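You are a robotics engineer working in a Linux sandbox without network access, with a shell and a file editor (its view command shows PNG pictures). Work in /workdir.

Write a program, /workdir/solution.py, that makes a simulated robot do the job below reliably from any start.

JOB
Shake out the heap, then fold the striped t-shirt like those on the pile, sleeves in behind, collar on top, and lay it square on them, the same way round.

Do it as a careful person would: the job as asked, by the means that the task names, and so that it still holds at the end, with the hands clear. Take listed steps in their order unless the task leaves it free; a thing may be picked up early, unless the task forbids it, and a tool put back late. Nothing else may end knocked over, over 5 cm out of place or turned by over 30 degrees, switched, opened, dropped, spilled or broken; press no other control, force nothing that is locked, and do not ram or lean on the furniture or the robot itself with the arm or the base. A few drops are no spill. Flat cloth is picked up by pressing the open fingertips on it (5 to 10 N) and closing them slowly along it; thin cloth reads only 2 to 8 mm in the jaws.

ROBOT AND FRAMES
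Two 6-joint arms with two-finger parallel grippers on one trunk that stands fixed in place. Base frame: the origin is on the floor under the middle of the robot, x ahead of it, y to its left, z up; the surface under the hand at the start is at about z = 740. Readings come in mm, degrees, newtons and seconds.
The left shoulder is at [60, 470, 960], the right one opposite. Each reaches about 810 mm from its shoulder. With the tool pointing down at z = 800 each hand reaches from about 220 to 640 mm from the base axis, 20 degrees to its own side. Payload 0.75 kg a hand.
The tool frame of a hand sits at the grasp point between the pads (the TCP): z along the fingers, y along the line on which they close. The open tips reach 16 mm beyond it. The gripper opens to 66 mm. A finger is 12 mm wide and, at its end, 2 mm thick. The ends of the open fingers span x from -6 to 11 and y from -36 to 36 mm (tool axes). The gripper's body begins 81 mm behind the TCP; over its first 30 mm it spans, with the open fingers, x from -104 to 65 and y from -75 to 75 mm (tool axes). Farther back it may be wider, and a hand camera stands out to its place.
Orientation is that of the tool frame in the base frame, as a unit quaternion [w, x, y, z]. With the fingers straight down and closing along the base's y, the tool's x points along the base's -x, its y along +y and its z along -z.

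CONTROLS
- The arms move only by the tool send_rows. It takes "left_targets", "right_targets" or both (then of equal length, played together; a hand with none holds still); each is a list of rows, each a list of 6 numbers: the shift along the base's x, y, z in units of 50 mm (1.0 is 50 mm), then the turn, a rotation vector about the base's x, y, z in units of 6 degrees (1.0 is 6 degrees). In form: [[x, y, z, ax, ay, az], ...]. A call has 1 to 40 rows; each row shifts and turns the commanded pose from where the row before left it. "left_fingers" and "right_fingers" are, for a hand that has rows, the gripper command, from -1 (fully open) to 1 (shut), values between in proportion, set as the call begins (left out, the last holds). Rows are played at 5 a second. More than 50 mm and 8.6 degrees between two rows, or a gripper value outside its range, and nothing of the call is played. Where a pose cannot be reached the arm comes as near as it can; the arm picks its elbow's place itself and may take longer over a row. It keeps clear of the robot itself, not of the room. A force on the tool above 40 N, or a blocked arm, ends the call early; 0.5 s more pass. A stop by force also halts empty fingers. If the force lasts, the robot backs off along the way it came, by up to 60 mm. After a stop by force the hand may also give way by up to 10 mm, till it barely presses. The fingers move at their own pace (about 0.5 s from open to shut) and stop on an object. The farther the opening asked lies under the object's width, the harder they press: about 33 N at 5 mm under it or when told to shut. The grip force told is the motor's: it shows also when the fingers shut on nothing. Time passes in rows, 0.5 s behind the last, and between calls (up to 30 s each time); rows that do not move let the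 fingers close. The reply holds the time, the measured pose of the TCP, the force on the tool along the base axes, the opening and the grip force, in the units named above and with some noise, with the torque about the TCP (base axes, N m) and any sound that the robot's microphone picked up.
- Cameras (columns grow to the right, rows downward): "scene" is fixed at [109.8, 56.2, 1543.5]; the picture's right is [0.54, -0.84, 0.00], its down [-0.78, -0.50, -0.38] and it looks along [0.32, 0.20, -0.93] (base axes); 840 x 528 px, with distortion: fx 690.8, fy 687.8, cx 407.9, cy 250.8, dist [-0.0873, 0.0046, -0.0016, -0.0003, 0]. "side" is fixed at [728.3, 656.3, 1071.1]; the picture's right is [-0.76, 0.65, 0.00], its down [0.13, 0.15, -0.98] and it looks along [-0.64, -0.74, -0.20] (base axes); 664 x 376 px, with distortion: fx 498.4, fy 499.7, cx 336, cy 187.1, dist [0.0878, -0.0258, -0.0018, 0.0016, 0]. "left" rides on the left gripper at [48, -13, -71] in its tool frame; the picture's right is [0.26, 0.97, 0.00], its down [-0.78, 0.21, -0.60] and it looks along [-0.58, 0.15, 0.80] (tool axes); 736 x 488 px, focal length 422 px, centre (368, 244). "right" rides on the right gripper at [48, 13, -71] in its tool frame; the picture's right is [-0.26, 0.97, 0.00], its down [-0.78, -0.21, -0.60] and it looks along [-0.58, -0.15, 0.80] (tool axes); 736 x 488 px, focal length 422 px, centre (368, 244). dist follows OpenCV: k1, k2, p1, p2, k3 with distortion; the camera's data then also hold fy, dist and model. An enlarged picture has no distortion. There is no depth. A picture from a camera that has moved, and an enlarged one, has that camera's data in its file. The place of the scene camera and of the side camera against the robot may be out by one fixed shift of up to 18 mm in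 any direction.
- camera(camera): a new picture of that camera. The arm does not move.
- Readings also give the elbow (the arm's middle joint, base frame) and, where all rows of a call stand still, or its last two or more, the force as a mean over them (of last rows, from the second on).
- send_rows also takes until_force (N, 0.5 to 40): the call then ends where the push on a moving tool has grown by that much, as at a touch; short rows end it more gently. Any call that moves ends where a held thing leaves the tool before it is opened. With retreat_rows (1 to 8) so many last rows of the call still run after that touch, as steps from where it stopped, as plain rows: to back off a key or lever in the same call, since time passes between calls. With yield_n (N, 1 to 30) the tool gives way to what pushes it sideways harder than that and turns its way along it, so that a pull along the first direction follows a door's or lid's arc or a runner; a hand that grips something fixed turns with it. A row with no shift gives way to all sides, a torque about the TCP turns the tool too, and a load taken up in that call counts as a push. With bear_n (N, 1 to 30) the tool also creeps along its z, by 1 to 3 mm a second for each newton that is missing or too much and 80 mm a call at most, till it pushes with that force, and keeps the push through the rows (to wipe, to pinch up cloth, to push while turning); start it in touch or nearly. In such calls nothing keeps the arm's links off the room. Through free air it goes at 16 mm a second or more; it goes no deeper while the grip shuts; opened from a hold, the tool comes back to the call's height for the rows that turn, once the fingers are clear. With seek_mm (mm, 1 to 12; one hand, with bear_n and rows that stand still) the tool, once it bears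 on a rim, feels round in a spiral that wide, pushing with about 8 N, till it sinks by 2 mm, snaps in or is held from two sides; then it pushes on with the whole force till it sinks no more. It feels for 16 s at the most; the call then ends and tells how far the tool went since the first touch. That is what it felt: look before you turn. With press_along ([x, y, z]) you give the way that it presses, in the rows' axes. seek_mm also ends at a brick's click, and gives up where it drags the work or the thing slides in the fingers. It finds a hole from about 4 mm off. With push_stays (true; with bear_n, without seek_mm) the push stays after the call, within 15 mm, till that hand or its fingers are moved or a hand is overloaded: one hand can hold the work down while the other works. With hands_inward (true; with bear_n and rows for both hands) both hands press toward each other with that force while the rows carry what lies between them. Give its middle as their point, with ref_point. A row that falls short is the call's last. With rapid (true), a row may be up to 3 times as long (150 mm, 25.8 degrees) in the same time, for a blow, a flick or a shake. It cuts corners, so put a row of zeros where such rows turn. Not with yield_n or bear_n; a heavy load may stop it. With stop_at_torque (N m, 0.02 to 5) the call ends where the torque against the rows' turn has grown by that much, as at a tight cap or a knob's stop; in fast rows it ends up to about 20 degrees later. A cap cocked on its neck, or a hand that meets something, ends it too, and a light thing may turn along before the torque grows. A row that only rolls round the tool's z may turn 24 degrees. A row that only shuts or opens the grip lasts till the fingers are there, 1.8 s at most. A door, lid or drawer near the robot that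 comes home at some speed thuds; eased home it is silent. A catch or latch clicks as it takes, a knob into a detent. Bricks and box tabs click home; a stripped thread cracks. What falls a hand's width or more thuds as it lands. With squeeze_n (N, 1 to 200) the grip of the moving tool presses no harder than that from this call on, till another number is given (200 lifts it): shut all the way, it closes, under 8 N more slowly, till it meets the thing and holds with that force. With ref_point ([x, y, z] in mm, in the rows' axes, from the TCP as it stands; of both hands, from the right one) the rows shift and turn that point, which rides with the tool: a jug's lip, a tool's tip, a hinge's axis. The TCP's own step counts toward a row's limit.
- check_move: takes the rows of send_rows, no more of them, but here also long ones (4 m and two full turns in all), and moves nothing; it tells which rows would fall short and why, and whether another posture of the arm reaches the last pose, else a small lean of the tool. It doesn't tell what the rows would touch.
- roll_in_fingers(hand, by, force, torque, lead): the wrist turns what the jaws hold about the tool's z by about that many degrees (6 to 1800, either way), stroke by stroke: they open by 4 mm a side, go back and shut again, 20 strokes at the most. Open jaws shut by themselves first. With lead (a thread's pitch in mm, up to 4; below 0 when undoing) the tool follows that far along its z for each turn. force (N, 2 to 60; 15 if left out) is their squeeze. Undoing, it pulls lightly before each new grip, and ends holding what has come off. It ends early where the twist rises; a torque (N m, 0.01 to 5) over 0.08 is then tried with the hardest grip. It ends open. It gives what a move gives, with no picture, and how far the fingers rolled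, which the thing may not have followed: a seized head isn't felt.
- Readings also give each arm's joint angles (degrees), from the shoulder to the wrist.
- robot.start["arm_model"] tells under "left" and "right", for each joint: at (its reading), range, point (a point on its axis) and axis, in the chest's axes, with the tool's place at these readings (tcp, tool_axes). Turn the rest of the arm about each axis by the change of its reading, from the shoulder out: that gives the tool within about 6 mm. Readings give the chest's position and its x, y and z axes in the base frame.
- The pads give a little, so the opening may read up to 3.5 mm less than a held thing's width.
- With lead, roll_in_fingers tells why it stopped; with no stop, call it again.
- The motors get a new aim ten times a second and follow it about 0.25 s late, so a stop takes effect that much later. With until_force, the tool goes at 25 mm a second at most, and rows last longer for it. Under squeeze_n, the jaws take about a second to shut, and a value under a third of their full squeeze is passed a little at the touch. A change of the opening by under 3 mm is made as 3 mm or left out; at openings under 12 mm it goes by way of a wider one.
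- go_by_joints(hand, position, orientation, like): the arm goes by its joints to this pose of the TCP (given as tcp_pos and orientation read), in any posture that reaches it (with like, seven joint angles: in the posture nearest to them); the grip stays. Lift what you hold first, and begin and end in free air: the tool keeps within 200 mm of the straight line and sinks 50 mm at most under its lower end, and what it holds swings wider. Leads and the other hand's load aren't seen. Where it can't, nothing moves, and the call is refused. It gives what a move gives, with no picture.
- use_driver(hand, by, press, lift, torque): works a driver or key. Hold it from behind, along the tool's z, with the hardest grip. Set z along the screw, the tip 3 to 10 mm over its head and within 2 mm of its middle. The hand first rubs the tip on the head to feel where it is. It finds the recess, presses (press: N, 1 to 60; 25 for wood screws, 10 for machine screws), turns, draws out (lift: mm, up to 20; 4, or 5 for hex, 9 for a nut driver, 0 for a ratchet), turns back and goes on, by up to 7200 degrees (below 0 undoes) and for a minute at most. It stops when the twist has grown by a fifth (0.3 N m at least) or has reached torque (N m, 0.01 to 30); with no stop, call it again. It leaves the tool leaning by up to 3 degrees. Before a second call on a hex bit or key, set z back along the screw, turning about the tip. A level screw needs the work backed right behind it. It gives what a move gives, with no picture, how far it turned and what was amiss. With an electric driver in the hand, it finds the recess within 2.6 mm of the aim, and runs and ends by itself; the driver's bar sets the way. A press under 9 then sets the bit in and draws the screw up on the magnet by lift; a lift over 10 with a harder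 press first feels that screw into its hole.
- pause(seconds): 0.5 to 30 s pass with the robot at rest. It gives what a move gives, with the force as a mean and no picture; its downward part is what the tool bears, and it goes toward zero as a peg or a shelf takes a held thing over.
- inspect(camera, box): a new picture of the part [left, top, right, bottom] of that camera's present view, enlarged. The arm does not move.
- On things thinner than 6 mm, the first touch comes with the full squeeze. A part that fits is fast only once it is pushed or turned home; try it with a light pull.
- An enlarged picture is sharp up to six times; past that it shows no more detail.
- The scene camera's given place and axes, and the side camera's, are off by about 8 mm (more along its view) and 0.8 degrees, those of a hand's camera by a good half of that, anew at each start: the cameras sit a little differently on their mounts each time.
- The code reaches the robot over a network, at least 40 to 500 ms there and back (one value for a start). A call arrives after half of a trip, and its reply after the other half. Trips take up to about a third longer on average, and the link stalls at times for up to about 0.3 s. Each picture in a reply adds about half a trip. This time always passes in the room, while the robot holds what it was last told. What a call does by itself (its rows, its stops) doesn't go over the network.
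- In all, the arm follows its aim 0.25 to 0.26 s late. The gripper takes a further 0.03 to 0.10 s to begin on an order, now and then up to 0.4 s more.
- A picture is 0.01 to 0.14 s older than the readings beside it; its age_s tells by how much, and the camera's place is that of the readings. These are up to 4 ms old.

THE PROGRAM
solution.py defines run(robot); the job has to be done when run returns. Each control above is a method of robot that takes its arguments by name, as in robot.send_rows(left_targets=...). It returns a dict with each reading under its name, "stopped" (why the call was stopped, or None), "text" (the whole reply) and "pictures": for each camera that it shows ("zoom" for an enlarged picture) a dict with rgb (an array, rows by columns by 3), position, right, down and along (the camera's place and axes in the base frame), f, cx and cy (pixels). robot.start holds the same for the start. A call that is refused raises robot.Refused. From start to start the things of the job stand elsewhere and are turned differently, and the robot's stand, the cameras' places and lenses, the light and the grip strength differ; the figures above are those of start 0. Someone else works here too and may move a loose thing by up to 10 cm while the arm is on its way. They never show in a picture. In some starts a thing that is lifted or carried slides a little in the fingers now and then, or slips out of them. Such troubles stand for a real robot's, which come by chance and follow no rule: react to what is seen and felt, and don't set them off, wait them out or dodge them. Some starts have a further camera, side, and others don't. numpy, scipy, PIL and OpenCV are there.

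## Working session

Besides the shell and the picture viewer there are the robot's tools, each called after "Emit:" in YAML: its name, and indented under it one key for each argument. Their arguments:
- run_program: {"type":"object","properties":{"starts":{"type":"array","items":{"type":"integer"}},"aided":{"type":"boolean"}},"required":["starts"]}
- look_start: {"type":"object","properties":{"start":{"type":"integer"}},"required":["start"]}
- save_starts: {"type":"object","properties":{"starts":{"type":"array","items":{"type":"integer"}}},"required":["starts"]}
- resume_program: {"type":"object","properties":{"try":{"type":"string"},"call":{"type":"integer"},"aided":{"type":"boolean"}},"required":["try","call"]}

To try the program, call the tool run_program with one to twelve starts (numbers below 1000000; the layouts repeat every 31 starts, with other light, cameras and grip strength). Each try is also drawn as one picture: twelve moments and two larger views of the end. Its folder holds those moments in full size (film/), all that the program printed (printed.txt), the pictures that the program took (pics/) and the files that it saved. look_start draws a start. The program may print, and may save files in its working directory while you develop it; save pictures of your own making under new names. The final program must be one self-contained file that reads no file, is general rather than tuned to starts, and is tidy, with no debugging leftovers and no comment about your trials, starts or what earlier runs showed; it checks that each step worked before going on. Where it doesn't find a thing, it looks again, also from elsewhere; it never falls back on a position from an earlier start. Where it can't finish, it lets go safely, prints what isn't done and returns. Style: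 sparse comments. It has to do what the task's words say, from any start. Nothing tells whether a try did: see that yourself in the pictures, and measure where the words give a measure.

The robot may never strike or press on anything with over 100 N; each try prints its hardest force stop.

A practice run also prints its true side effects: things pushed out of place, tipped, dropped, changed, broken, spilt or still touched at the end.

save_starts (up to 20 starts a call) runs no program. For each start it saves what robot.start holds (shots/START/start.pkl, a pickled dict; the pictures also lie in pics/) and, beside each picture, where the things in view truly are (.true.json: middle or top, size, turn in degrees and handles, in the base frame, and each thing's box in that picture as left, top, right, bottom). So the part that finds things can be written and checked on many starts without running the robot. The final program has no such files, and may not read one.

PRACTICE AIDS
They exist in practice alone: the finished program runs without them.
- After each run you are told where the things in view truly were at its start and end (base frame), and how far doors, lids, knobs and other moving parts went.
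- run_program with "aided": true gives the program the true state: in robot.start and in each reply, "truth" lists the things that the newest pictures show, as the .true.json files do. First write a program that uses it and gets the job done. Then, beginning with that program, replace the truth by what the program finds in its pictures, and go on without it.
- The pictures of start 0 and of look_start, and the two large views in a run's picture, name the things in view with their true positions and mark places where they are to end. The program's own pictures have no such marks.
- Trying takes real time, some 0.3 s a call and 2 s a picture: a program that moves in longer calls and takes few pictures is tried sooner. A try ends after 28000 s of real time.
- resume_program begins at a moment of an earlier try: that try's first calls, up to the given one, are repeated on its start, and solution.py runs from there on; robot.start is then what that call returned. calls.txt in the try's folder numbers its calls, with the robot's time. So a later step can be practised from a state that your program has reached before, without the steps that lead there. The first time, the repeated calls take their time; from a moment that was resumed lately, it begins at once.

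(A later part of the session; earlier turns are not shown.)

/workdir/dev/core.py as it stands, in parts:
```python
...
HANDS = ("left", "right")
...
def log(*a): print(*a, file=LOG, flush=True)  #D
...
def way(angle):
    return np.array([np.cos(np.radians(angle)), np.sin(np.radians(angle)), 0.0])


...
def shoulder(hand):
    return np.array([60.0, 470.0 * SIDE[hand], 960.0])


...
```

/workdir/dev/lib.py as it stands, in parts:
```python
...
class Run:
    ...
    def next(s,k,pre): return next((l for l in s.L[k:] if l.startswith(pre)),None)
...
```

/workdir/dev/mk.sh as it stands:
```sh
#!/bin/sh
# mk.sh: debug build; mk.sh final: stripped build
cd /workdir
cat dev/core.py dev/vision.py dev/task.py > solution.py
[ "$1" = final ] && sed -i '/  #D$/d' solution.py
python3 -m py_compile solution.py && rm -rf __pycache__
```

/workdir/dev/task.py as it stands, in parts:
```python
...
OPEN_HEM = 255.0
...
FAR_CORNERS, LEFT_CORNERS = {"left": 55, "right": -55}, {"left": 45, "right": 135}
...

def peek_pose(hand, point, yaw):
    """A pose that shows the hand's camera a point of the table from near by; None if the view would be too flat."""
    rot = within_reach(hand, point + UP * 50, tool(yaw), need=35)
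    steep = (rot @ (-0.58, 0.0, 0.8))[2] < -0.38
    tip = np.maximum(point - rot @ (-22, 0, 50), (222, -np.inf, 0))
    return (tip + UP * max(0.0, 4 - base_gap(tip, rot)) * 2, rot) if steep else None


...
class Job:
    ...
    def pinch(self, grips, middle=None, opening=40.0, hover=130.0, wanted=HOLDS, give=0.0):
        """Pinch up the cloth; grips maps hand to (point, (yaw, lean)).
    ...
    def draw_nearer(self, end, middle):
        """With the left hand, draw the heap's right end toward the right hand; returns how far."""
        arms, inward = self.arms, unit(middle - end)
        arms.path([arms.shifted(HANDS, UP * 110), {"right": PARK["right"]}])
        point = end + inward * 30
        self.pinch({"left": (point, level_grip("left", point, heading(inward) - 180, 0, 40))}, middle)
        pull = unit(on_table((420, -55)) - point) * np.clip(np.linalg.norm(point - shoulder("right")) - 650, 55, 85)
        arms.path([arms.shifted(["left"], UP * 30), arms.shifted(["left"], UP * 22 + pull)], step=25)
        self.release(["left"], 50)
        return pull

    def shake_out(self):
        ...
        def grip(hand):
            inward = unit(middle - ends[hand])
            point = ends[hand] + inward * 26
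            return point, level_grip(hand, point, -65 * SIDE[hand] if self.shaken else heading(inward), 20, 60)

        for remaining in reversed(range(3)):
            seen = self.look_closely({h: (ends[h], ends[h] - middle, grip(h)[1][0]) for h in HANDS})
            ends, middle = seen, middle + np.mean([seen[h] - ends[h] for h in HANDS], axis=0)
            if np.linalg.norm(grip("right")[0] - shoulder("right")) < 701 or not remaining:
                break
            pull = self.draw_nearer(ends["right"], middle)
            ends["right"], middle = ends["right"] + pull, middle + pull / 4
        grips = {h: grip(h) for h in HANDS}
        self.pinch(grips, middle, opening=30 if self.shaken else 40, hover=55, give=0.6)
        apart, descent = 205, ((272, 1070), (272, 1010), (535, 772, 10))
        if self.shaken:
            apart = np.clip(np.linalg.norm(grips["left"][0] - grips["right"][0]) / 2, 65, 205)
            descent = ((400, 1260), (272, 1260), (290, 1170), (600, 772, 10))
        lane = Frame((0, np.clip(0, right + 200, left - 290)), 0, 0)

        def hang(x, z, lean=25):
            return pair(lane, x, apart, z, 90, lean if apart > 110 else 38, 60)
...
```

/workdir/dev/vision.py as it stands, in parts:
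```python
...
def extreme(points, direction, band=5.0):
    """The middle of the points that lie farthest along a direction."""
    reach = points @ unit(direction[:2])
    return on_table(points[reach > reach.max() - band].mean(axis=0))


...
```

```bash
cd /workdir; cat dev/core.py; diff dev/task_035.py dev/task.py
```

```text
"""Shake out the striped t-shirt, fold it and lay it on the pile.

Lengths are mm and angles degrees, in the base frame. A pose is that of the fingertips.
"""
import time  #D
from contextlib import suppress

import cv2
import numpy as np
from scipy.optimize import minimize
from scipy.spatial.transform import Rotation

TABLE = 740.0
HANDS = ("left", "right")
SIDE = {"left": 1.0, "right": -1.0}
UP = np.array([0.0, 0.0, 1.0])
TIP = 16.0
JAW = 66.0
PILE = (229.0, 189.0)
PILE_TOP = 811.0
GRIPPER_BODY = np.array([[x, y * k, z] for x, y in ((65, 15), (20, 75), (-20, 75), (-104, 10))
                         for k in (-1, 1) for z in (-97, -127)], float)
np.set_printoptions(suppress=True, precision=0, linewidth=200)  #D
LOG = open("log.txt", "w")  #D
def log(*a): print(*a, file=LOG, flush=True)  #D
def truth(reply, name): return next((t for t in reply.get("truth") or [] if name in t["name"]), None)  #D


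class Trouble(Exception):
    """A step did not work."""


class Mess(Trouble):
    """The shirt has to be shaken out anew."""


def unit(v):
    return np.asarray(v, float) / (np.linalg.norm(v) + 1e-12)


def heading(v):
    return float(np.degrees(np.arctan2(v[1], v[0])))


def way(angle):
    return np.array([np.cos(np.radians(angle)), np.sin(np.radians(angle)), 0.0])


def wrap(angle, span=360.0):
    return (angle + span / 2) % span - span / 2


def turned(rotvec):
    return cv2.Rodrigues(np.asarray(rotvec, float))[0]


def turn_between(start, end):
    return Rotation.from_matrix(end @ start.T).as_rotvec()


class Frame:
    """A place and a heading on a level surface; call it with (ahead, left, up)."""

    def __init__(self, origin, angle, z=TABLE):
        self.origin = np.array([origin[0], origin[1], z], float)
        self.angle = float(angle)
        self.ahead, self.left = way(angle), way(angle + 90)

    def __call__(self, ahead=0.0, left=0.0, up=0.0):
        return self.origin + self.ahead * ahead + self.left * left + UP * up

    def local(self, points):
        return (np.asarray(points)[..., :2] - self.origin[:2]) @ np.array([self.ahead[:2], self.left[:2]]).T

    def __repr__(self): return f"({self.origin[0]:.0f},{self.origin[1]:.0f} @{self.angle:.1f})"  #D


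def leaned(rot, lean, toward):
    return turned(way(toward - 90) * np.radians(lean)) @ rot


def tool(yaw=0.0, lean=0.0, toward=None):
    """The tool pointing down, turned by yaw, its tip leaning toward a heading (by default the yaw)."""
    return leaned(turned(UP * np.radians(yaw)) @ np.diag([-1.0, 1.0, -1.0]), lean, yaw if toward is None else toward)


def shoulder(hand):
    return np.array([60.0, 470.0 * SIDE[hand], 960.0])


def margin(hand, tip, rot):
    """About how far a pose lies inside the arm's reach."""
    upper_arm, forearm, wrist_to_tip = 305.9, 300.0, 215.7
    wrist = tip - rot[:, 2] * wrist_to_tip - shoulder(hand)
    out, dist = np.hypot(wrist[0], wrist[1]), np.linalg.norm(wrist)
    if dist > 604:
        return 604 - dist
    cosine = (upper_arm ** 2 + dist ** 2 - forearm ** 2) / (2 * upper_arm * dist)
    tilt = np.arctan2(out, wrist[2]) - np.arccos(np.clip(cosine, -1, 1))
    elbow = upper_arm * (np.sin(tilt) * unit([wrist[0], wrist[1], 0]) + np.cos(tilt) * UP)
    bend = np.degrees(np.arccos(np.clip(unit(wrist - elbow) @ rot[:, 2], -1, 1)))
    return min(604 - dist, (81.3 - np.degrees(tilt)) * 2, (126 - bend) * 3, out - 70)


def within_reach(hand, tip, rot, need=12.0):
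    """The orientation, tipped away from the shoulder as far as reaching the point needs."""
    away = unit(tip - shoulder(hand))
    axis = unit(np.cross(rot[:, 2], away))
    most = np.arccos(np.clip(rot[:, 2] @ away, -1, 1))
    tries = (turned(axis * angle) @ rot for angle in np.arange(0, most, 0.015))
    return next((r for r in tries if margin(hand, tip, r) >= need), turned(axis * most) @ rot)


def base_gap(tip, rot):
    """How far the gripper's body stays from the robot's own base plate."""
    body = tip + GRIPPER_BODY @ rot.T
    return np.maximum(body[:, 0] - 184, body[:, 2] - 847).min()


def level_grip(hand, tip, yaw, lean=0.0, slack=30):
    """The (yaw, lean) nearest to the wanted ones that reaches the point with both fingertips level."""
    pressed, need = tip - UP * 7, np.interp(tip[0], [280, 450], [12, 22])

    def cost(option):
        rot = tool(*option)
        lack = max(0.0, need - margin(hand, tip, rot)) + max(0.0, -base_gap(pressed, rot))
        return abs(option[0] - yaw) * 1.2 + abs(option[1] - lean) + 30 * lack

    return min(((yaw + off, tilt) for off in range(-slack, slack + 1, 5) for tilt in range(-32, 33, 2)), key=cost)


class Arms:
    def __init__(self, robot):
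        self.robot = robot
        self.last = robot.start
        self.aim = {h: self.pose(h) for h in HANDS}
        self.adrift = set()
        self.t0 = time.time()  #D

    def pose(self, hand):
        w, x, y, z = self.last[hand + "_orientation"]
        rot = Rotation.from_quat([x, y, z, w]).as_matrix()
        return np.array(self.last[hand + "_tcp_pos"], float) + rot[:, 2] * TIP, rot

    def width(self, hand):
        return self.last[hand + "_gripper_width"]

    def _between(self, start, end, step, turn):
        """Reachable poses on the straight way between two sets of poses."""
        spin = {h: turn_between(start[h][1], end[h][1]) for h in end}
        count = max(max(np.linalg.norm(end[h][0] - start[h][0]) / step, np.degrees(np.linalg.norm(spin[h])) / turn)
                    for h in end)
        count = max(1, int(np.ceil(count - 1e-6)))
        for k in range(1, count + 1):
            yield {h: (start[h][0] + (end[h][0] - start[h][0]) * k / count, turned(spin[h] * k / count) @ start[h][1])
                   for h in end}

    def path(self, points, step=44.0, opening=None, **extra):
        """Go through the points, each a dict of hand: (tip, orientation); a point may carry its own step."""
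        hands = [h for h in HANDS if any(h in p for p in points)]
        turn = 24.0 if extra.get("rapid") else 8.0
        rows = {h: [] for h in hands}
        wanted = {h: self.aim[h] for h in hands}
        for point in points:
            goal = {h: point.get(h, wanted[h]) for h in hands}
            pace = point.get("step", step)
            for poses in self._between(wanted, goal, pace, turn):
                poses = {h: (tip, within_reach(h, tip, rot)) for h, (tip, rot) in poses.items()}
                for row in list(self._between(dict(self.aim), poses, pace, turn)):
                    for h, (tip, rot) in row.items():
                        shift = tip - rot[:, 2] * TIP - self.aim[h][0] + self.aim[h][1][:, 2] * TIP
                        rows[h].append([*shift / 50, *np.degrees(turn_between(self.aim[h][1], rot)) / 6])
                        self.aim[h] = (tip, rot)
            wanted = goal
        if opening is not None:
            extra.update({h + "_fingers": 1 - 2 * opening / JAW for h in hands})
        for first in range(0, len(rows[hands[0]]), 40):
            self._send({h: rows[h][first:first + 40] for h in hands}, **extra)

    def move(self, poses, **how):
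        self.path([poses], **how)

    def _send(self, rows, **extra):
        self._call(rows, self.robot.send_rows, **{h + "_targets": r for h, r in rows.items()}, **extra)

    def _call(self, hands, control, **arguments):
        try:
            self.last = control(**arguments)
            fault = self.last["stopped"] or ("out of reach" in self.last["text"] and "out of reach")
        except self.robot.Refused as refusal:
            fault = refusal
        if fault:
            self.say("!!")  #D
            self.aim.update({h: self.pose(h) for h in hands})
            self.adrift.update(hands)
            raise Trouble(f"a move was cut short ({fault})")

    def settle(self, hand, tip, rot):
        """Go to a pose by the joints, which also clears what a stopped move left between aim and command."""
        x, y, z, w = Rotation.from_matrix(rot).as_quat()
        self._call([hand], self.robot.go_by_joints, hand=hand, position=list(tip - rot[:, 2] * TIP),
                   orientation=[w, x, y, z], like=[0, -10, 0, 100, 0, 85, 0])
        self.aim[hand] = (tip, rot)
        self.adrift.discard(hand)

    def fingers(self, hands, opening):
        for _ in range(2):  # a stop halts the fingers too
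            with suppress(Trouble):
                return self._send({h: [[0] * 6] for h in hands}, **{h + "_fingers": 1 - 2 * opening / JAW for h in hands})

    def wait(self, hands, rows):
        self._send({h: [[0] * 6] * rows for h in hands})

    def shifted(self, hands, by):
        return {h: (self.aim[h][0] + by, self.aim[h][1]) for h in hands}

    def say(self, tag=""):  #D
        r = self.last  #D
        log(f"{tag} t={r['t']} real={time.time()-self.t0:.0f}", *[f"{h[0]}:{self.pose(h)[0]} e{self.pose(h)[0]-self.aim[h][0]} F{np.array(r[h+'_ft_force'])} w{r[h+'_gripper_width']}" for h in HANDS])  #D
        extra = [l[:170] for l in r['text'].split('\n') if not l.startswith(('t:', 'left_', 'right_', 'chest', 'left joints', 'right joints', 'stops so'))]  #D
        if extra: log('   ', extra)  #D
        s = truth(r, 'striped')  #D
        if s: log('    hem', *np.array(s['own_corners'][:2]), 'slv', *np.array(s['own_corners'][2:]), 'neck', np.array(s['neck']), s['lies_open'], s['top_z'])  #D
11c11,12
< ROUNDS = 4
---
> ROUNDS = 7
> FAR_CORNERS, LEFT_CORNERS = {"left": 55, "right": -55}, {"left": 45, "right": 135}
44c45,46
<     return (np.maximum(point - rot @ (-22, 0, 50), (222, -np.inf, 0)), rot) if steep else None
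---
>     tip = np.maximum(point - rot @ (-22, 0, 50), (222, -np.inf, 0))
>     return (tip + UP * max(0.0, 4 - base_gap(tip, rot)) * 2, rot) if steep else None
84c86
<         self.least_hem = OPEN_HEM
---
>         self.least_hem, self.shake_by = OPEN_HEM, None
85a88,92
>         self.plan = min([([240, 45, 1047], 'shake left'), ([317, -248, 1167], 'shake right'), ([297, -67, 1047], 'shake left'), ([302, -42, 1047], 'shake right'), ([243, 4, 1111], 'spread left'), ([241, -2, 1131], 'none'), ([218, -101, 1155], 'spread right'), ([299, -54, 1047], 'shake both'), ([292, -89, 1071], 'stack left'), ([231, -67, 1123], 'fold right'), ([298, -64, 1095], 'shake left'), ([292, -84, 1048], 'shake right')], key=lambda t: np.linalg.norm(np.array(t[0]) - robot.start['pictures']['right']['position']))[1]; log('PLAN', self.plan)  #D
>     def fault(self, where):  #D
>         if self.plan.startswith(where):  #D
>             hands = [h for h in HANDS if self.plan.endswith((h, 'both'))]; self.plan = 'done'  #D
>             self.arms.fingers(hands, 30); self.arms.wait(hands, 3); self.arms.fingers(hands, 0); self.check_hold()  #D
101a109,110
>             self.shake_by, tips = None, np.array([arms.aim[h][0] for h in holding])
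>             extra = np.ptp(tips[:, 0]) / 2
103,105c112,113
<                 middle = np.mean([arms.aim[h][0] for h in holding], axis=0)
<                 arms.path([arms.shifted(holding, np.array(spot) - middle)
<                            for spot in ((520, 0, max(middle[2], 1080)), (290, 0, TABLE + 35))])
---
>                 arms.path([arms.shifted(holding, np.array(spot) - tips.mean(axis=0))
>                            for spot in ((540 - extra, 0, 1270 - extra), (280 + extra, 0, TABLE + 35))])
314c322
<         """The two ends of a heap, or the far corners of a shirt that was laid down before, and its middle."""
---
>         """The two ends of a heap, or the chosen corners of a shirt that was laid down before, and its middle."""
316,317c324,325
<         ends = {h: extreme(points, np.array([0.7, SIDE[h]])) for h in HANDS}
<         if not self.shaken or np.linalg.norm(ends["left"] - ends["right"]) < 165:
---
>         ends = self.shake_by and {h: extreme(points, way(self.shake_by[h])) for h in HANDS}
>         if not ends or np.linalg.norm(ends["left"] - ends["right"]) < 165:
351c359
<         apart, drop = 205, 270
---
>         apart, descent = 205, ((272, 1070), (272, 1010), (535, 772, 10))
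353c361,362
<             apart, drop = np.clip(np.linalg.norm(grips["left"][0] - grips["right"][0]) / 2, 65, 205), 350
---
>             apart = np.clip(np.linalg.norm(grips["left"][0] - grips["right"][0]) / 2, 65, 205)
>             descent = ((400, 1260), (272, 1260), (290, 1170), (600, 772, 10))
361c370
<         self.shaken, self.least_hem = True, np.clip(2 * apart + 10, 185, OPEN_HEM)
---
>         self.shaken, self.shake_by, self.least_hem = True, None, np.clip(2 * apart + 10, 185, OPEN_HEM)
362a372
>         self.fault('shake')  #D
364c374
<         self.arms.path([hang(272, TABLE + drop + 60), hang(272, TABLE + drop), hang(265 + drop, 772, 10)])
---
>         self.arms.path([hang(*spot) for spot in descent])
367a378
>         self.shake_by = FAR_CORNERS
370c381,389
<         """Find the hem's corners closely, and from them how far off the scene camera places things."""
---
>         """Find the hem's corners closely, and from them how far off the scene camera places things.
> 
>         If the hem lies at the far end, those of a side take their place, which gives the shirt a quarter turn.
>         """
>         def check_gap(pair, least):
>             if np.linalg.norm(pair["left"] - pair["right"]) < least:
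>                 self.shake_by = None
>                 raise Mess("the hem does not lie open")
> 
372c391,392
<         outward = {h: np.array([-1.0, SIDE[h], 0.0]) for h in HANDS}
---
>         edge = 180 + np.clip(collar_astray(view, points), -90, 90)
>         outward = {h: way(edge - 45 * SIDE[h]) for h in HANDS}
374,376c394,395
<         if np.linalg.norm(guesses["left"] - guesses["right"]) < 170:
<             raise Mess("the hem does not lie open")
<         self.arms.say('first'); log('  corners', guesses, len(points) * GRID ** 2, free_band(view))  #D
---
>         self.arms.say('first'); log('  corners', guesses, len(points) * GRID ** 2, free_band(view), 'edge', edge)  #D
>         check_gap(guesses, 170)
378,379c397
<         if not self.least_hem < np.linalg.norm(corners["left"] - corners["right"]) < 345:
<             raise Mess("the hem does not lie open")
---
>         check_gap(corners, self.least_hem)
393c411,412
<         spots = {h: corners[h] + hem.ahead * max(12, 240 - corners[h][0]) - hem.left * SIDE[h] * inset for h in HANDS}
---
>         spots = {h: np.maximum(no_farther(h, corners[h] + hem.ahead * 12 - hem.left * SIDE[h] * inset, 700), (240, -np.inf, 0))
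>                  for h in HANDS}
398c417
<             return pair(lane, x, min(132, half - inset + 6), z, 15, lean, 30)
---
>             return pair(lane, x, np.clip(132, half - inset - 20, half - inset + 6), z, 15, lean, 30)
400a420
>         self.fault('spread')  #D
407a428
>         self.shake_by = FAR_CORNERS
409a431,433
>         self.note_spread_shirt()
> 
>     def note_spread_shirt(self):
411d434
<         shirt, length, width, _ = outline(view, 318)
412a436,438
>         if collar_astray(view, SPOTS[view.largest(view.shirt, "shirt")]):
>             raise Trouble("the collar does not lie at the far end")
>         shirt, length, width, _ = outline(view, 318)
414a441,444
>         log('  navy', view.navy.sum() * 4, view.shows(shirt(-20), 55), collar_offset(view, shirt, 85))  #D
>         if view.shows(shirt(-20), 55) and collar_offset(view, shirt, 85) is not None and view.navy.sum() * GRID ** 2 < 2000:
>             self.shake_by = LEFT_CORNERS  # laid down by these, it turns over
>             raise Mess("the shirt lies on its front")
418a449
>         if self.plan == 'done': raise StopIteration  #D
435a467
>         if self.plan.startswith('fold'): self.arms.path([at(*point) for point in course[:2]], step=30); self.fault('fold')  #D
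489c521
<     def see_halves(self):
---
>     def see_halves(self, view):
491c523
<         view, pile = View(self.picture("scene"), PILE_TOP + 18, self.shift), self.pile
---
>         pile = self.pile
514,516c546,550
<             off, beyond = self.see_halves()
<             log('  off', off)  #D
<             if max(*abs(off), beyond) < slack:
---
>             view = View(self.picture("scene"), PILE_TOP + 18, self.shift)
>             off, beyond = self.see_halves(view)
>             pleated = slack == 11 and collar_offset(view, self.pile, 88) is None
>             log('  off', off, pleated)  #D
>             if max(*abs(off), beyond) < slack and not pleated:
531c565
<         self.arms.say('up')  #D
---
>         self.arms.say('up'); self.fault('stack')  #D
595a630,632
>     with suppress(StopIteration): return run2(robot)  #D
>     return  #D
> def run2(robot):  #D
```

```bash
cd /workdir; dev/mk.sh final; grep -c . solution.py; for s in 290 293 297; do echo == $s; grep -E "PLAN|ends|TROUBLE|grips|corners|!!" runs/036_start$s/log.txt | cut -c1-260 | head -16; done
```

```text
787
== 290
PLAN shake left
  ends {'left': array([400., 274., 740.]), 'right': array([434.,  30., 740.])} (np.float64(-128.0), np.float64(538.0)) 28920
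  grips {'left': (array([411., 227., 740.]), (-77.45534448844242, 20)), 'right': (array([428.,  55., 740.]), (88.83999067378872, 28))}
TROUBLE shake_out the cloth slipped from the fingers
  ends {'left': array([252.,  46., 740.]), 'right': array([556., -12., 740.])} (np.float64(-130.0), np.float64(538.0)) 35656
  grips {'left': (array([281.,  20., 740.]), (-65.0, 20)), 'right': (array([534., -29., 740.]), (65.0, 28))}
TROUBLE shake_out the fingers did not catch the cloth
  ends {'left': array([536.,  70., 740.]), 'right': array([250., -26., 740.])} (np.float64(-130.0), np.float64(538.0)) 35088
  grips {'left': (array([508.,  39., 740.]), (-65.0, 20)), 'right': (array([274., -20., 740.]), (65.0, 18))}
  corners {'left': array([586., 235., 740.]), 'right': array([407., 215., 740.])} 71556.0 (np.float64(-130.0), np.float64(540.0)) edge 90.0
TROUBLE spread the hem does not lie open
  ends {'left': array([576., 244., 740.]), 'right': array([410., -76., 740.])} (np.float64(-130.0), np.float64(538.0)) 70888
  grips {'left': (array([552., 197., 740.]), (-65.0, 20)), 'right': (array([408., -55., 740.]), (65.0, 20))}
  corners {'left': array([417., 211., 740.]), 'right': array([442., -96., 740.])} 60644.0 (np.float64(-130.0), np.float64(540.0)) edge 180.0
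  grips {'left': (array([428., 164., 740.]), (4.012306389644692, 0)), 'right': (array([446., -85., 740.]), (4.012306389644692, 0))}
TROUBLE spread the collar does not lie at the far end
== 293
PLAN shake right
  ends {'left': array([346., 230., 740.]), 'right': array([542.,  80., 740.])} (np.float64(-192.0), np.float64(486.0)) 30468
  grips {'left': (array([515.,  98., 740.]), (-44.23624385127445, 6))}
  grips {'left': (array([359., 211., 740.]), (-41.28667835946208, 20)), 'right': (array([463.,  42., 740.]), (78.5610393826368, 32))}
TROUBLE shake_out the cloth slipped from the fingers
  ends {'left': array([516.,  56., 740.]), 'right': array([256., -28., 740.])} (np.float64(-192.0), np.float64(486.0)) 34104
  grips {'left': (array([491.,  23., 740.]), (-65.0, 20)), 'right': (array([289.,   1., 740.]), (65.0, 20))}
  corners {'left': array([587., 134., 740.]), 'right': array([373.,  94., 740.])} 65060.0 (np.float64(-194.0), np.float64(488.0)) edge 90.26331128989591
TROUBLE spread the hem does not lie open
  ends {'left': array([300.,  34., 740.]), 'right': array([ 646., -104.,  740.])} (np.float64(-192.0), np.float64(486.0)) 63536
  grips {'left': (array([614., -95., 740.]), (-45.53691090422555, 32))}
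!! t=136.3 real=718 l:[611. -92. 843.] e[ -4.   3. 110.] F[-20.  18.   9.] w39.8 r:[ 332. -562. 1074.] e[ 2. -2. -6.] F[ 7. -3.  3.] w44.9
TROUBLE shake_out a move was cut short (out of reach)
!! t=143.7 real=733 l:[ 505.  159. 1015.] e[ 175. -401.  -65.] F[ 13. -10.  -1.] w44.8 r:[ 332. -561. 1074.] e[ 2. -1. -6.] F[ 6. -1.  1.] w44.9
  ends {'left': array([300.,  34., 740.]), 'right': array([ 646., -104.,  740.])} (np.float64(-192.0), np.float64(486.0)) 63528
  grips {'left': (array([614., -95., 740.]), (-45.54726679949758, 32))}
== 297
PLAN shake both
  ends {'left': array([412., 218., 740.]), 'right': array([562.,  24., 740.])} (np.float64(-244.0), np.float64(402.0)) 29340
  grips {'left': (array([535.,  53., 740.]), (-58.17142932583424, 20))}
  grips {'left': (array([415., 199., 740.]), (-58.87910683590221, 20)), 'right': (array([474.,  -3., 740.]), (89.25501831583885, 24))}
TROUBLE shake_out the cloth slipped from the fingers
  ends {'left': array([466.,  36., 740.]), 'right': array([ 486., -376.,  740.])} (np.float64(-244.0), np.float64(402.0)) 35544
TROUBLE shake_out the shirt is not in sight
  ends {'left': array([466.,  36., 740.]), 'right': array([ 490., -368.,  740.])} (np.float64(-244.0), np.float64(402.0)) 35384
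TROUBLE shake_out the shirt is not in sight
  ends {'left': array([466.,  36., 740.]), 'right': array([ 490., -364.,  740.])} (np.float64(-244.0), np.float64(402.0)) 35144
TROUBLE shake_out the shirt is not in sight
  ends {'left': array([466.,  36., 740.]), 'right': array([ 520., -360.,  740.])} (np.float64(-244.0), np.float64(402.0)) 35028
TROUBLE shake_out the shirt is not in sight
  ends {'left': array([466.,  36., 740.]), 'right': array([ 518., -360.,  740.])} (np.float64(-244.0), np.float64(402.0)) 34932
TROUBLE shake_out the shirt is not in sight
  ends {'left': array([466.,  36., 740.]), 'right': array([ 518., -360.,  740.])} (np.float64(-244.0), np.float64(402.0)) 34944
```

```bash
cd /workdir; for s in 294 295 301; do echo == $s; grep -E "PLAN|ends|TROUBLE|corners|navy|BUNDLE|off " runs/036_start$s/log.txt | cut -c1-220 | head -24; done
```

```text
== 294
PLAN spread left
  ends {'left': array([422., 254., 740.]), 'right': array([490.,  16., 740.])} (np.float64(-138.0), np.float64(470.0)) 30700
  corners {'left': array([267., 261., 740.]), 'right': array([249., -45., 740.])} 102760.0 (np.float64(-140.0), np.float64(472.0)) edge 180.0
TROUBLE spread the cloth slipped from the fingers
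  corners {'left': array([299.,  77., 740.]), 'right': array([290.,  -3., 740.])} 35428.0 (np.float64(-144.0), np.float64(468.0)) edge 180.0
TROUBLE spread the hem does not lie open
  ends {'left': array([284.,  58., 740.]), 'right': array([604.,  30., 740.])} (np.float64(-142.0), np.float64(466.0)) 34860
TROUBLE shake_out the fingers did not catch the cloth
  ends {'left': array([584.,  42., 740.]), 'right': array([280.,   2., 740.])} (np.float64(-142.0), np.float64(466.0)) 34864
  corners {'left': array([386., -31., 740.]), 'right': array([ 629., -108.,  740.])} 58640.0 (np.float64(-144.0), np.float64(468.0)) edge 230.49845841641147
TROUBLE spread the hem does not lie open
  ends {'left': array([498., 254., 740.]), 'right': array([ 630., -108.,  740.])} (np.float64(-142.0), np.float64(466.0)) 58072
  corners {'left': array([367.,   1., 740.]), 'right': array([ 616., -140.,  740.])} 69516.0 (np.float64(-144.0), np.float64(468.0)) edge 270.0
TROUBLE spread the collar does not lie at the far end
  corners {'left': array([ 206., -107.,  740.]), 'right': array([582., -63., 740.])} 99392.0 (np.float64(-134.0), np.float64(476.0)) edge 240.09443877205254
TROUBLE spread a move was cut short (out of reach)
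  corners {'left': array([424., 182., 740.]), 'right': array([251.,  81., 740.])} 55744.0 (np.float64(-138.0), np.float64(474.0)) edge 125.74897409031037
TROUBLE spread the collar does not lie at the far end
  ends {'left': array([451., 158., 740.]), 'right': array([ 560., -112.,  740.])} (np.float64(-136.0), np.float64(470.0)) 74176
  corners {'left': array([291., 144., 740.]), 'right': array([354., -86., 740.])} 95436.0 (np.float64(-140.0), np.float64(472.0)) edge 180.0
TROUBLE spread the hem does not lie open
  ends {'left': array([578., 250., 740.]), 'right': array([348., -84., 740.])} (np.float64(-138.0), np.float64(470.0)) 94604
  corners {'left': array([418., -18., 740.]), 'right': array([ 609., -143.,  740.])} 61520.0 (np.float64(-138.0), np.float64(472.0)) edge 270.0
TROUBLE spread the hem does not lie open
== 295
PLAN none
  ends {'left': array([358., 194., 740.]), 'right': array([496.,  -6., 740.])} (np.float64(-198.0), 400.0) 27692
  corners {'left': array([258., 156., 740.]), 'right': array([ 272., -140.,  740.])} 94456.0 (np.float64(-200.0), 400.0) edge 180.0
  navy 3356 True -0.820394599308159
  off [-8. -5.] False
BUNDLE (340,230 @-3.2) size [228. 184.] bare [0. 0.] [-0. -0.] collar 5.903385783981285 fill 0.93
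  back (375,541 @3.7) off [-1. -8.  0.]
== 301
PLAN shake right
  ends {'left': array([420., 152., 740.]), 'right': array([464., -88., 740.])} (np.float64(-302.0), np.float64(312.0)) 30228
TROUBLE shake_out the cloth slipped from the fingers
  ends {'left': array([266., -10., 740.]), 'right': array([508., -80., 740.])} (np.float64(-302.0), np.float64(312.0)) 28156
  corners {'left': array([371.,  95., 740.]), 'right': array([ 360., -102.,  740.])} 69248.0 (np.float64(-304.0), np.float64(314.0)) edge 180.0
TROUBLE spread the hem does not lie open
  ends {'left': array([658.,  86., 740.]), 'right': array([348., -92., 740.])} (np.float64(-302.0), np.float64(312.0)) 68684
  corners {'left': array([430.,  66., 740.]), 'right': array([ 451., -136.,  740.])} 55500.0 (np.float64(-304.0), np.float64(314.0)) edge 180.0
TROUBLE spread the hem does not lie open
  ends {'left': array([590., 174., 740.]), 'right': array([ 606., -204.,  740.])} (np.float64(-302.0), np.float64(312.0)) 55028
  corners {'left': array([421.,  94., 740.]), 'right': array([ 422., -113.,  740.])} 62596.0 (np.float64(-304.0), np.float64(314.0)) edge 180.0
TROUBLE spread the hem does not lie open
  ends {'left': array([602., 186., 740.]), 'right': array([ 618., -202.,  740.])} (np.float64(-302.0), np.float64(312.0)) 62024
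  corners {'left': array([486., 116., 740.]), 'right': array([ 439., -141.,  740.])} 62984.0 (np.float64(-304.0), np.float64(314.0)) edge 180.0
  navy 0 True None
```

```bash
cd /workdir; cp dev/task.py dev/task_036.py; python3 - <<'E'
import glob,re,numpy as np
ds=[];dl=[];dr=[]
for f in sorted(glob.glob('runs/03[0-4]_start*/log.txt')+glob.glob('runs/02[6-9]_start*/log.txt')):
    for l in open(f):
        if 'TROUBLE' in l or 'corners' in l: break
        if l.startswith('  grips'):
            p=[np.array([float(x) for x in m.split(',')]) for m in re.findall(r'array\(\[([^\]]*)\]',l)]
            if len(p)==1: ds.append(np.linalg.norm(p[0]-(60,470,960)))
            else: dl.append(np.linalg.norm(p[0]-(60,470,960))); dr.append(np.linalg.norm(p[1]-(60,-470,960)))
for a in (ds,dl,dr): print(len(a),np.round(np.sort(a)[-6:]))
E
grep -E "TROUBLE" runs/036_start290/log.txt | cut -c1-200 | uniq -c | head -20;  grep -E "ends|grips" runs/036_start290/log.txt | tail -3 | cut -c1-220
```

```text
24 [665. 668. 674. 675. 680. 691.]
96 [692. 692. 693. 697. 700. 700.]
96 [715. 716. 716. 717. 722. 724.]
      1 TROUBLE shake_out the cloth slipped from the fingers
      1 TROUBLE shake_out the fingers did not catch the cloth
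      1 TROUBLE spread the hem does not lie open
      1 TROUBLE spread the collar does not lie at the far end
      1 TROUBLE spread the hem does not lie open
     15 TROUBLE shake_out a move was cut short (stopped in row 14 (right hand): the arm was blocked (arm near the robot's body); the commanded pose is now the measured one)
  ends {'left': array([620.,  98., 740.]), 'right': array([ 222., -156.,  740.])} (np.float64(-164.0), np.float64(518.0)) 113788
  ends {'left': array([620.,  98., 740.]), 'right': array([ 222., -156.,  740.])} (np.float64(-164.0), np.float64(518.0)) 113780
  ends {'left': array([620.,  98., 740.]), 'right': array([ 222., -156.,  740.])} (np.float64(-164.0), np.float64(518.0)) 113760
```

```bash
cd /workdir; python3 - <<'E'
import re
p='dev/core.py'; s=open(p).read()
s=s.replace("from contextlib import suppress\n","from contextlib import suppress\nfrom itertools import cycle\n")
open(p,'w').write(s)
p='dev/task.py'; s=open(p).read()
def rep(a,b,n=1):
    global s
    assert s.count(a)==n,(a,s.count(a))
    s=s.replace(a,b)
rep('''FAR_CORNERS, LEFT_CORNERS = {"left": 55, "right": -55}, {"left": 45, "right": 135}
''','''FAR_CORNERS, LEFT_CORNERS = {"left": 55, "right": -55}, {"left": 45, "right": 135}
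CORNER_CHOICES = (FAR_CORNERS, {"left": 55, "right": -160}, None, {"left": 160, "right": -55})
''')
rep('''def peek_pose(''','''def first_in_reach(hand, start, end):
    """The first point that the hand reaches on a line across the table."""
    return next((p for p in np.linspace(start, end, 20) if np.linalg.norm(p - shoulder(hand)) < 730), end)


def peek_pose(''')
rep('''        self.least_hem, self.shake_by = OPEN_HEM, None

''','''        self.least_hem, self.shake_by, self.corner_choices = OPEN_HEM, None, cycle(CORNER_CHOICES)

''')
rep('''        ends = self.shake_by and {h: extreme(points, way(self.shake_by[h])) for h in HANDS}
''','''        corners, self.shake_by = self.shaken and (self.shake_by or next(self.corner_choices)), None
        ends = corners and {h: extreme(points, way(corners[h])) for h in HANDS}
''')
rep('''        point = end + inward * 30
''','''        point = first_in_reach("left", end + inward * 30, middle)
''')
rep('''            if np.linalg.norm(grip("right")[0] - shoulder("right")) < 701 or not remaining:
                break
''','''            gaps = {h: np.linalg.norm(grip("right")[0] - shoulder(h)) for h in HANDS}
            if gaps["right"] < max(701, gaps["left"]) or not remaining:
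                break
''')
rep('''        grips = {h: grip(h) for h in HANDS}
        self.pinch(grips, middle, opening=30''','''        grips = {h: grip(h) for h in HANDS}
        self.pinch(grips, middle, opening=30''')
rep('''            point = ends[hand] + inward * 26
''','''            point = first_in_reach(hand, ends[hand] + inward * 26, middle)
''')
rep('''        self.shaken, self.shake_by, self.least_hem = True, None, np.clip(2 * apart + 10, 185, OPEN_HEM)
''','''        self.shaken, self.least_hem = True, 185 if self.shaken else OPEN_HEM
''')
open(p,'w').write(s)
E
grep -n "def shake_out" -A 42 dev/task.py
```

```text
348:    def shake_out(self):
349-        """Lift the heap by its sleeves, shake it and lay it down with the hem near."""
350-        ends, middle, (right, left) = self.sleeve_ends()
351-
352-        def grip(hand):
353-            inward = unit(middle - ends[hand])
354-            point = first_in_reach(hand, ends[hand] + inward * 26, middle)
355-            return point, level_grip(hand, point, -65 * SIDE[hand] if self.shaken else heading(inward), 20, 60)
356-
357-        for remaining in reversed(range(3)):
358-            seen = self.look_closely({h: (ends[h], ends[h] - middle, grip(h)[1][0]) for h in HANDS})
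359-            ends, middle = seen, middle + np.mean([seen[h] - ends[h] for h in HANDS], axis=0)
360-            gaps = {h: np.linalg.norm(grip("right")[0] - shoulder(h)) for h in HANDS}
361-            if gaps["right"] < max(701, gaps["left"]) or not remaining:
362-                break
363-            pull = self.draw_nearer(ends["right"], middle)
364-            ends["right"], middle = ends["right"] + pull, middle + pull / 4
365-        grips = {h: grip(h) for h in HANDS}
366-        self.pinch(grips, middle, opening=30 if self.shaken else 40, hover=55, give=0.6)
367-        apart, descent = 205, ((272, 1070), (272, 1010), (535, 772, 10))
368-        if self.shaken:
369-            apart = np.clip(np.linalg.norm(grips["left"][0] - grips["right"][0]) / 2, 65, 205)
370-            descent = ((400, 1260), (272, 1260), (290, 1170), (600, 772, 10))
371-        lane = Frame((0, np.clip(0, right + 200, left - 290)), 0, 0)
372-
373-        def hang(x, z, lean=25):
374-            return pair(lane, x, apart, z, 90, lean if apart > 110 else 38, 60)
375-
376-        self.arms.move(self.arms.shifted(HANDS, UP * 100))
377-        self.check_hold()
378-        self.shaken, self.least_hem = True, 185 if self.shaken else OPEN_HEM
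379-        self.arms.move(hang(430, 1190))
380-        self.fault('shake')  #D
381-        self.shake(hang(430, 1190), 140, 2)
382-        self.arms.path([hang(*spot) for spot in descent])
383-        self.arms.say('laid')  #D
384-        self.check_hold()
385-        self.release(HANDS, 50)
386-        self.shake_by = FAR_CORNERS
387-
388-    def hem_corners(self):
389-        """Find the hem's corners closely, and from them how far off the scene camera places things.
390-
```

```bash
cd /workdir; python3 - <<'E'
p='dev/task.py'; s=open(p).read()
def rep(a,b,n=1):
    global s
    assert s.count(a)==n,(a,s.count(a))
    s=s.replace(a,b)
rep("< 730), end)","< 755), end)")
rep('first_in_reach("left", end + inward * 30, middle)','first_in_reach("left", end, middle) + inward * 30')
rep('first_in_reach(hand, ends[hand] + inward * 26, middle)','ends[hand] + inward * 26')
rep('''        grips = {h: grip(h) for h in HANDS}
        self.pinch(grips, middle, opening=30''','''        ends = {h: first_in_reach(h, ends[h], middle) for h in HANDS}
        grips = {h: grip(h) for h in HANDS}
        self.pinch(grips, middle, opening=30''')
rep('''        self.shaken, self.least_hem = True, 185 if self.shaken else OPEN_HEM
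''','''        self.least_hem, self.shaken = 185 if self.shaken else OPEN_HEM, True
''')
rep('''        self.least_hem, self.shake_by, self.corner_choices = OPEN_HEM, None, cycle(CORNER_CHOICES)

''','''        self.least_hem, self.shake_by, self.corner_choices = OPEN_HEM, None, cycle(CORNER_CHOICES)

''')
open(p,'w').write(s)
E
dev/mk.sh; python3 dev/fake2.py 4 26 2>&1 | cut -c1-160 | head -12; python3 dev/fake3.py 2>&1 | tail -8 | cut -c1-200; dev/mk.sh final; python3 -m pyflakes solution.py 2>&1 | head; grep -n "#D\|log(\|say(\|truth" solution.py; sed -n '/^class Job/,/def let_go/p' solution.py; tail -25 solution.py
```

```text
4 calls 91 t 226 (388,488 @-16.0) [(378,442 @-0.9), (353,209 @1.2), (393,445 @-8.8), (411,485 @-16.9), (416,541 @-14.5), (395,488 @-14.6)]
26 calls 89 t 210 (364,568 @16.0) [(375,508 @-0.9), (331,229 @1.0), (369,501 @-4.6), (367,562 @17.0)]
back shake_out
   grips {'left': (array([577., 168., 740.]), array([-65.,  20.]), 638), 'right': (array([236., 142., 740.]), array([120.,  28.]), 674)}
far shake_out
   grips {'left': (array([577., 168., 740.]), array([-65.,  20.]), 638), 'right': (array([ 577., -168.,  740.]), array([65., 20.]), 638)}
ends shake_out
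   grips {'left': (array([413., 221., 740.]), array([-65.,  20.]), 485), 'right': (array([ 385., -233.,  740.]), array([65., 20.]), 459)}
[]
[]
python3.13: No module named pyflakes
232:    level = np.log(cv2.GaussianBlur(rgb.astype(np.float32), (0, 0), 0.8) + 4)
class Job:
    def __init__(self, robot):
        self.robot, self.arms = robot, Arms(robot)
        self.shift = np.zeros(2)
        self.shirt = self.pile = self.pushed_to = self.home = self.home_from_above = None
        self.shaken = self.stacked = False
        self.least_hem, self.shake_by, self.corner_choices = OPEN_HEM, None, cycle(CORNER_CHOICES)

    def attempt(self, step, *arguments, tries=3):
        for remaining in reversed(range(tries)):
            try:
                return step(*arguments)
            except Trouble as trouble:
                print(f"{step.__name__}: {trouble}")
                self.let_go()
                if not remaining or isinstance(trouble, Mess):
                    raise

    def let_go(self):
        for hand in HANDS:
            self.attempt(self.fold_side, hand, tries=2)
        self.attempt(self.fetch_pile, tries=4)
        self.attempt(self.stack, tries=2)


def run(robot):
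    job, misfit = Job(robot), None
    job.park_by_joints()
    for remaining in reversed(range(ROUNDS)):
        with suppress(Trouble):
            misfit = None
            job.fold_and_stack()
            misfit = job.attempt(job.misfit)
        if job.stacked and (misfit is None or misfit < REFOLD or remaining < ROUNDS - 2):
            break
    if not job.stacked:
        print("Not done: the shirt is not folded and on the pile.")
    elif misfit is None or misfit > NEAT:
        print("Not done: the shirt is on the pile, but not seen to lie neat and square on it.")
    try:
        if job.home:
            job.attempt(job.put_pile_back, tries=5)
    except Trouble as trouble:
        print(f"Not done: the pile is not back in its place, as {trouble}.")
```

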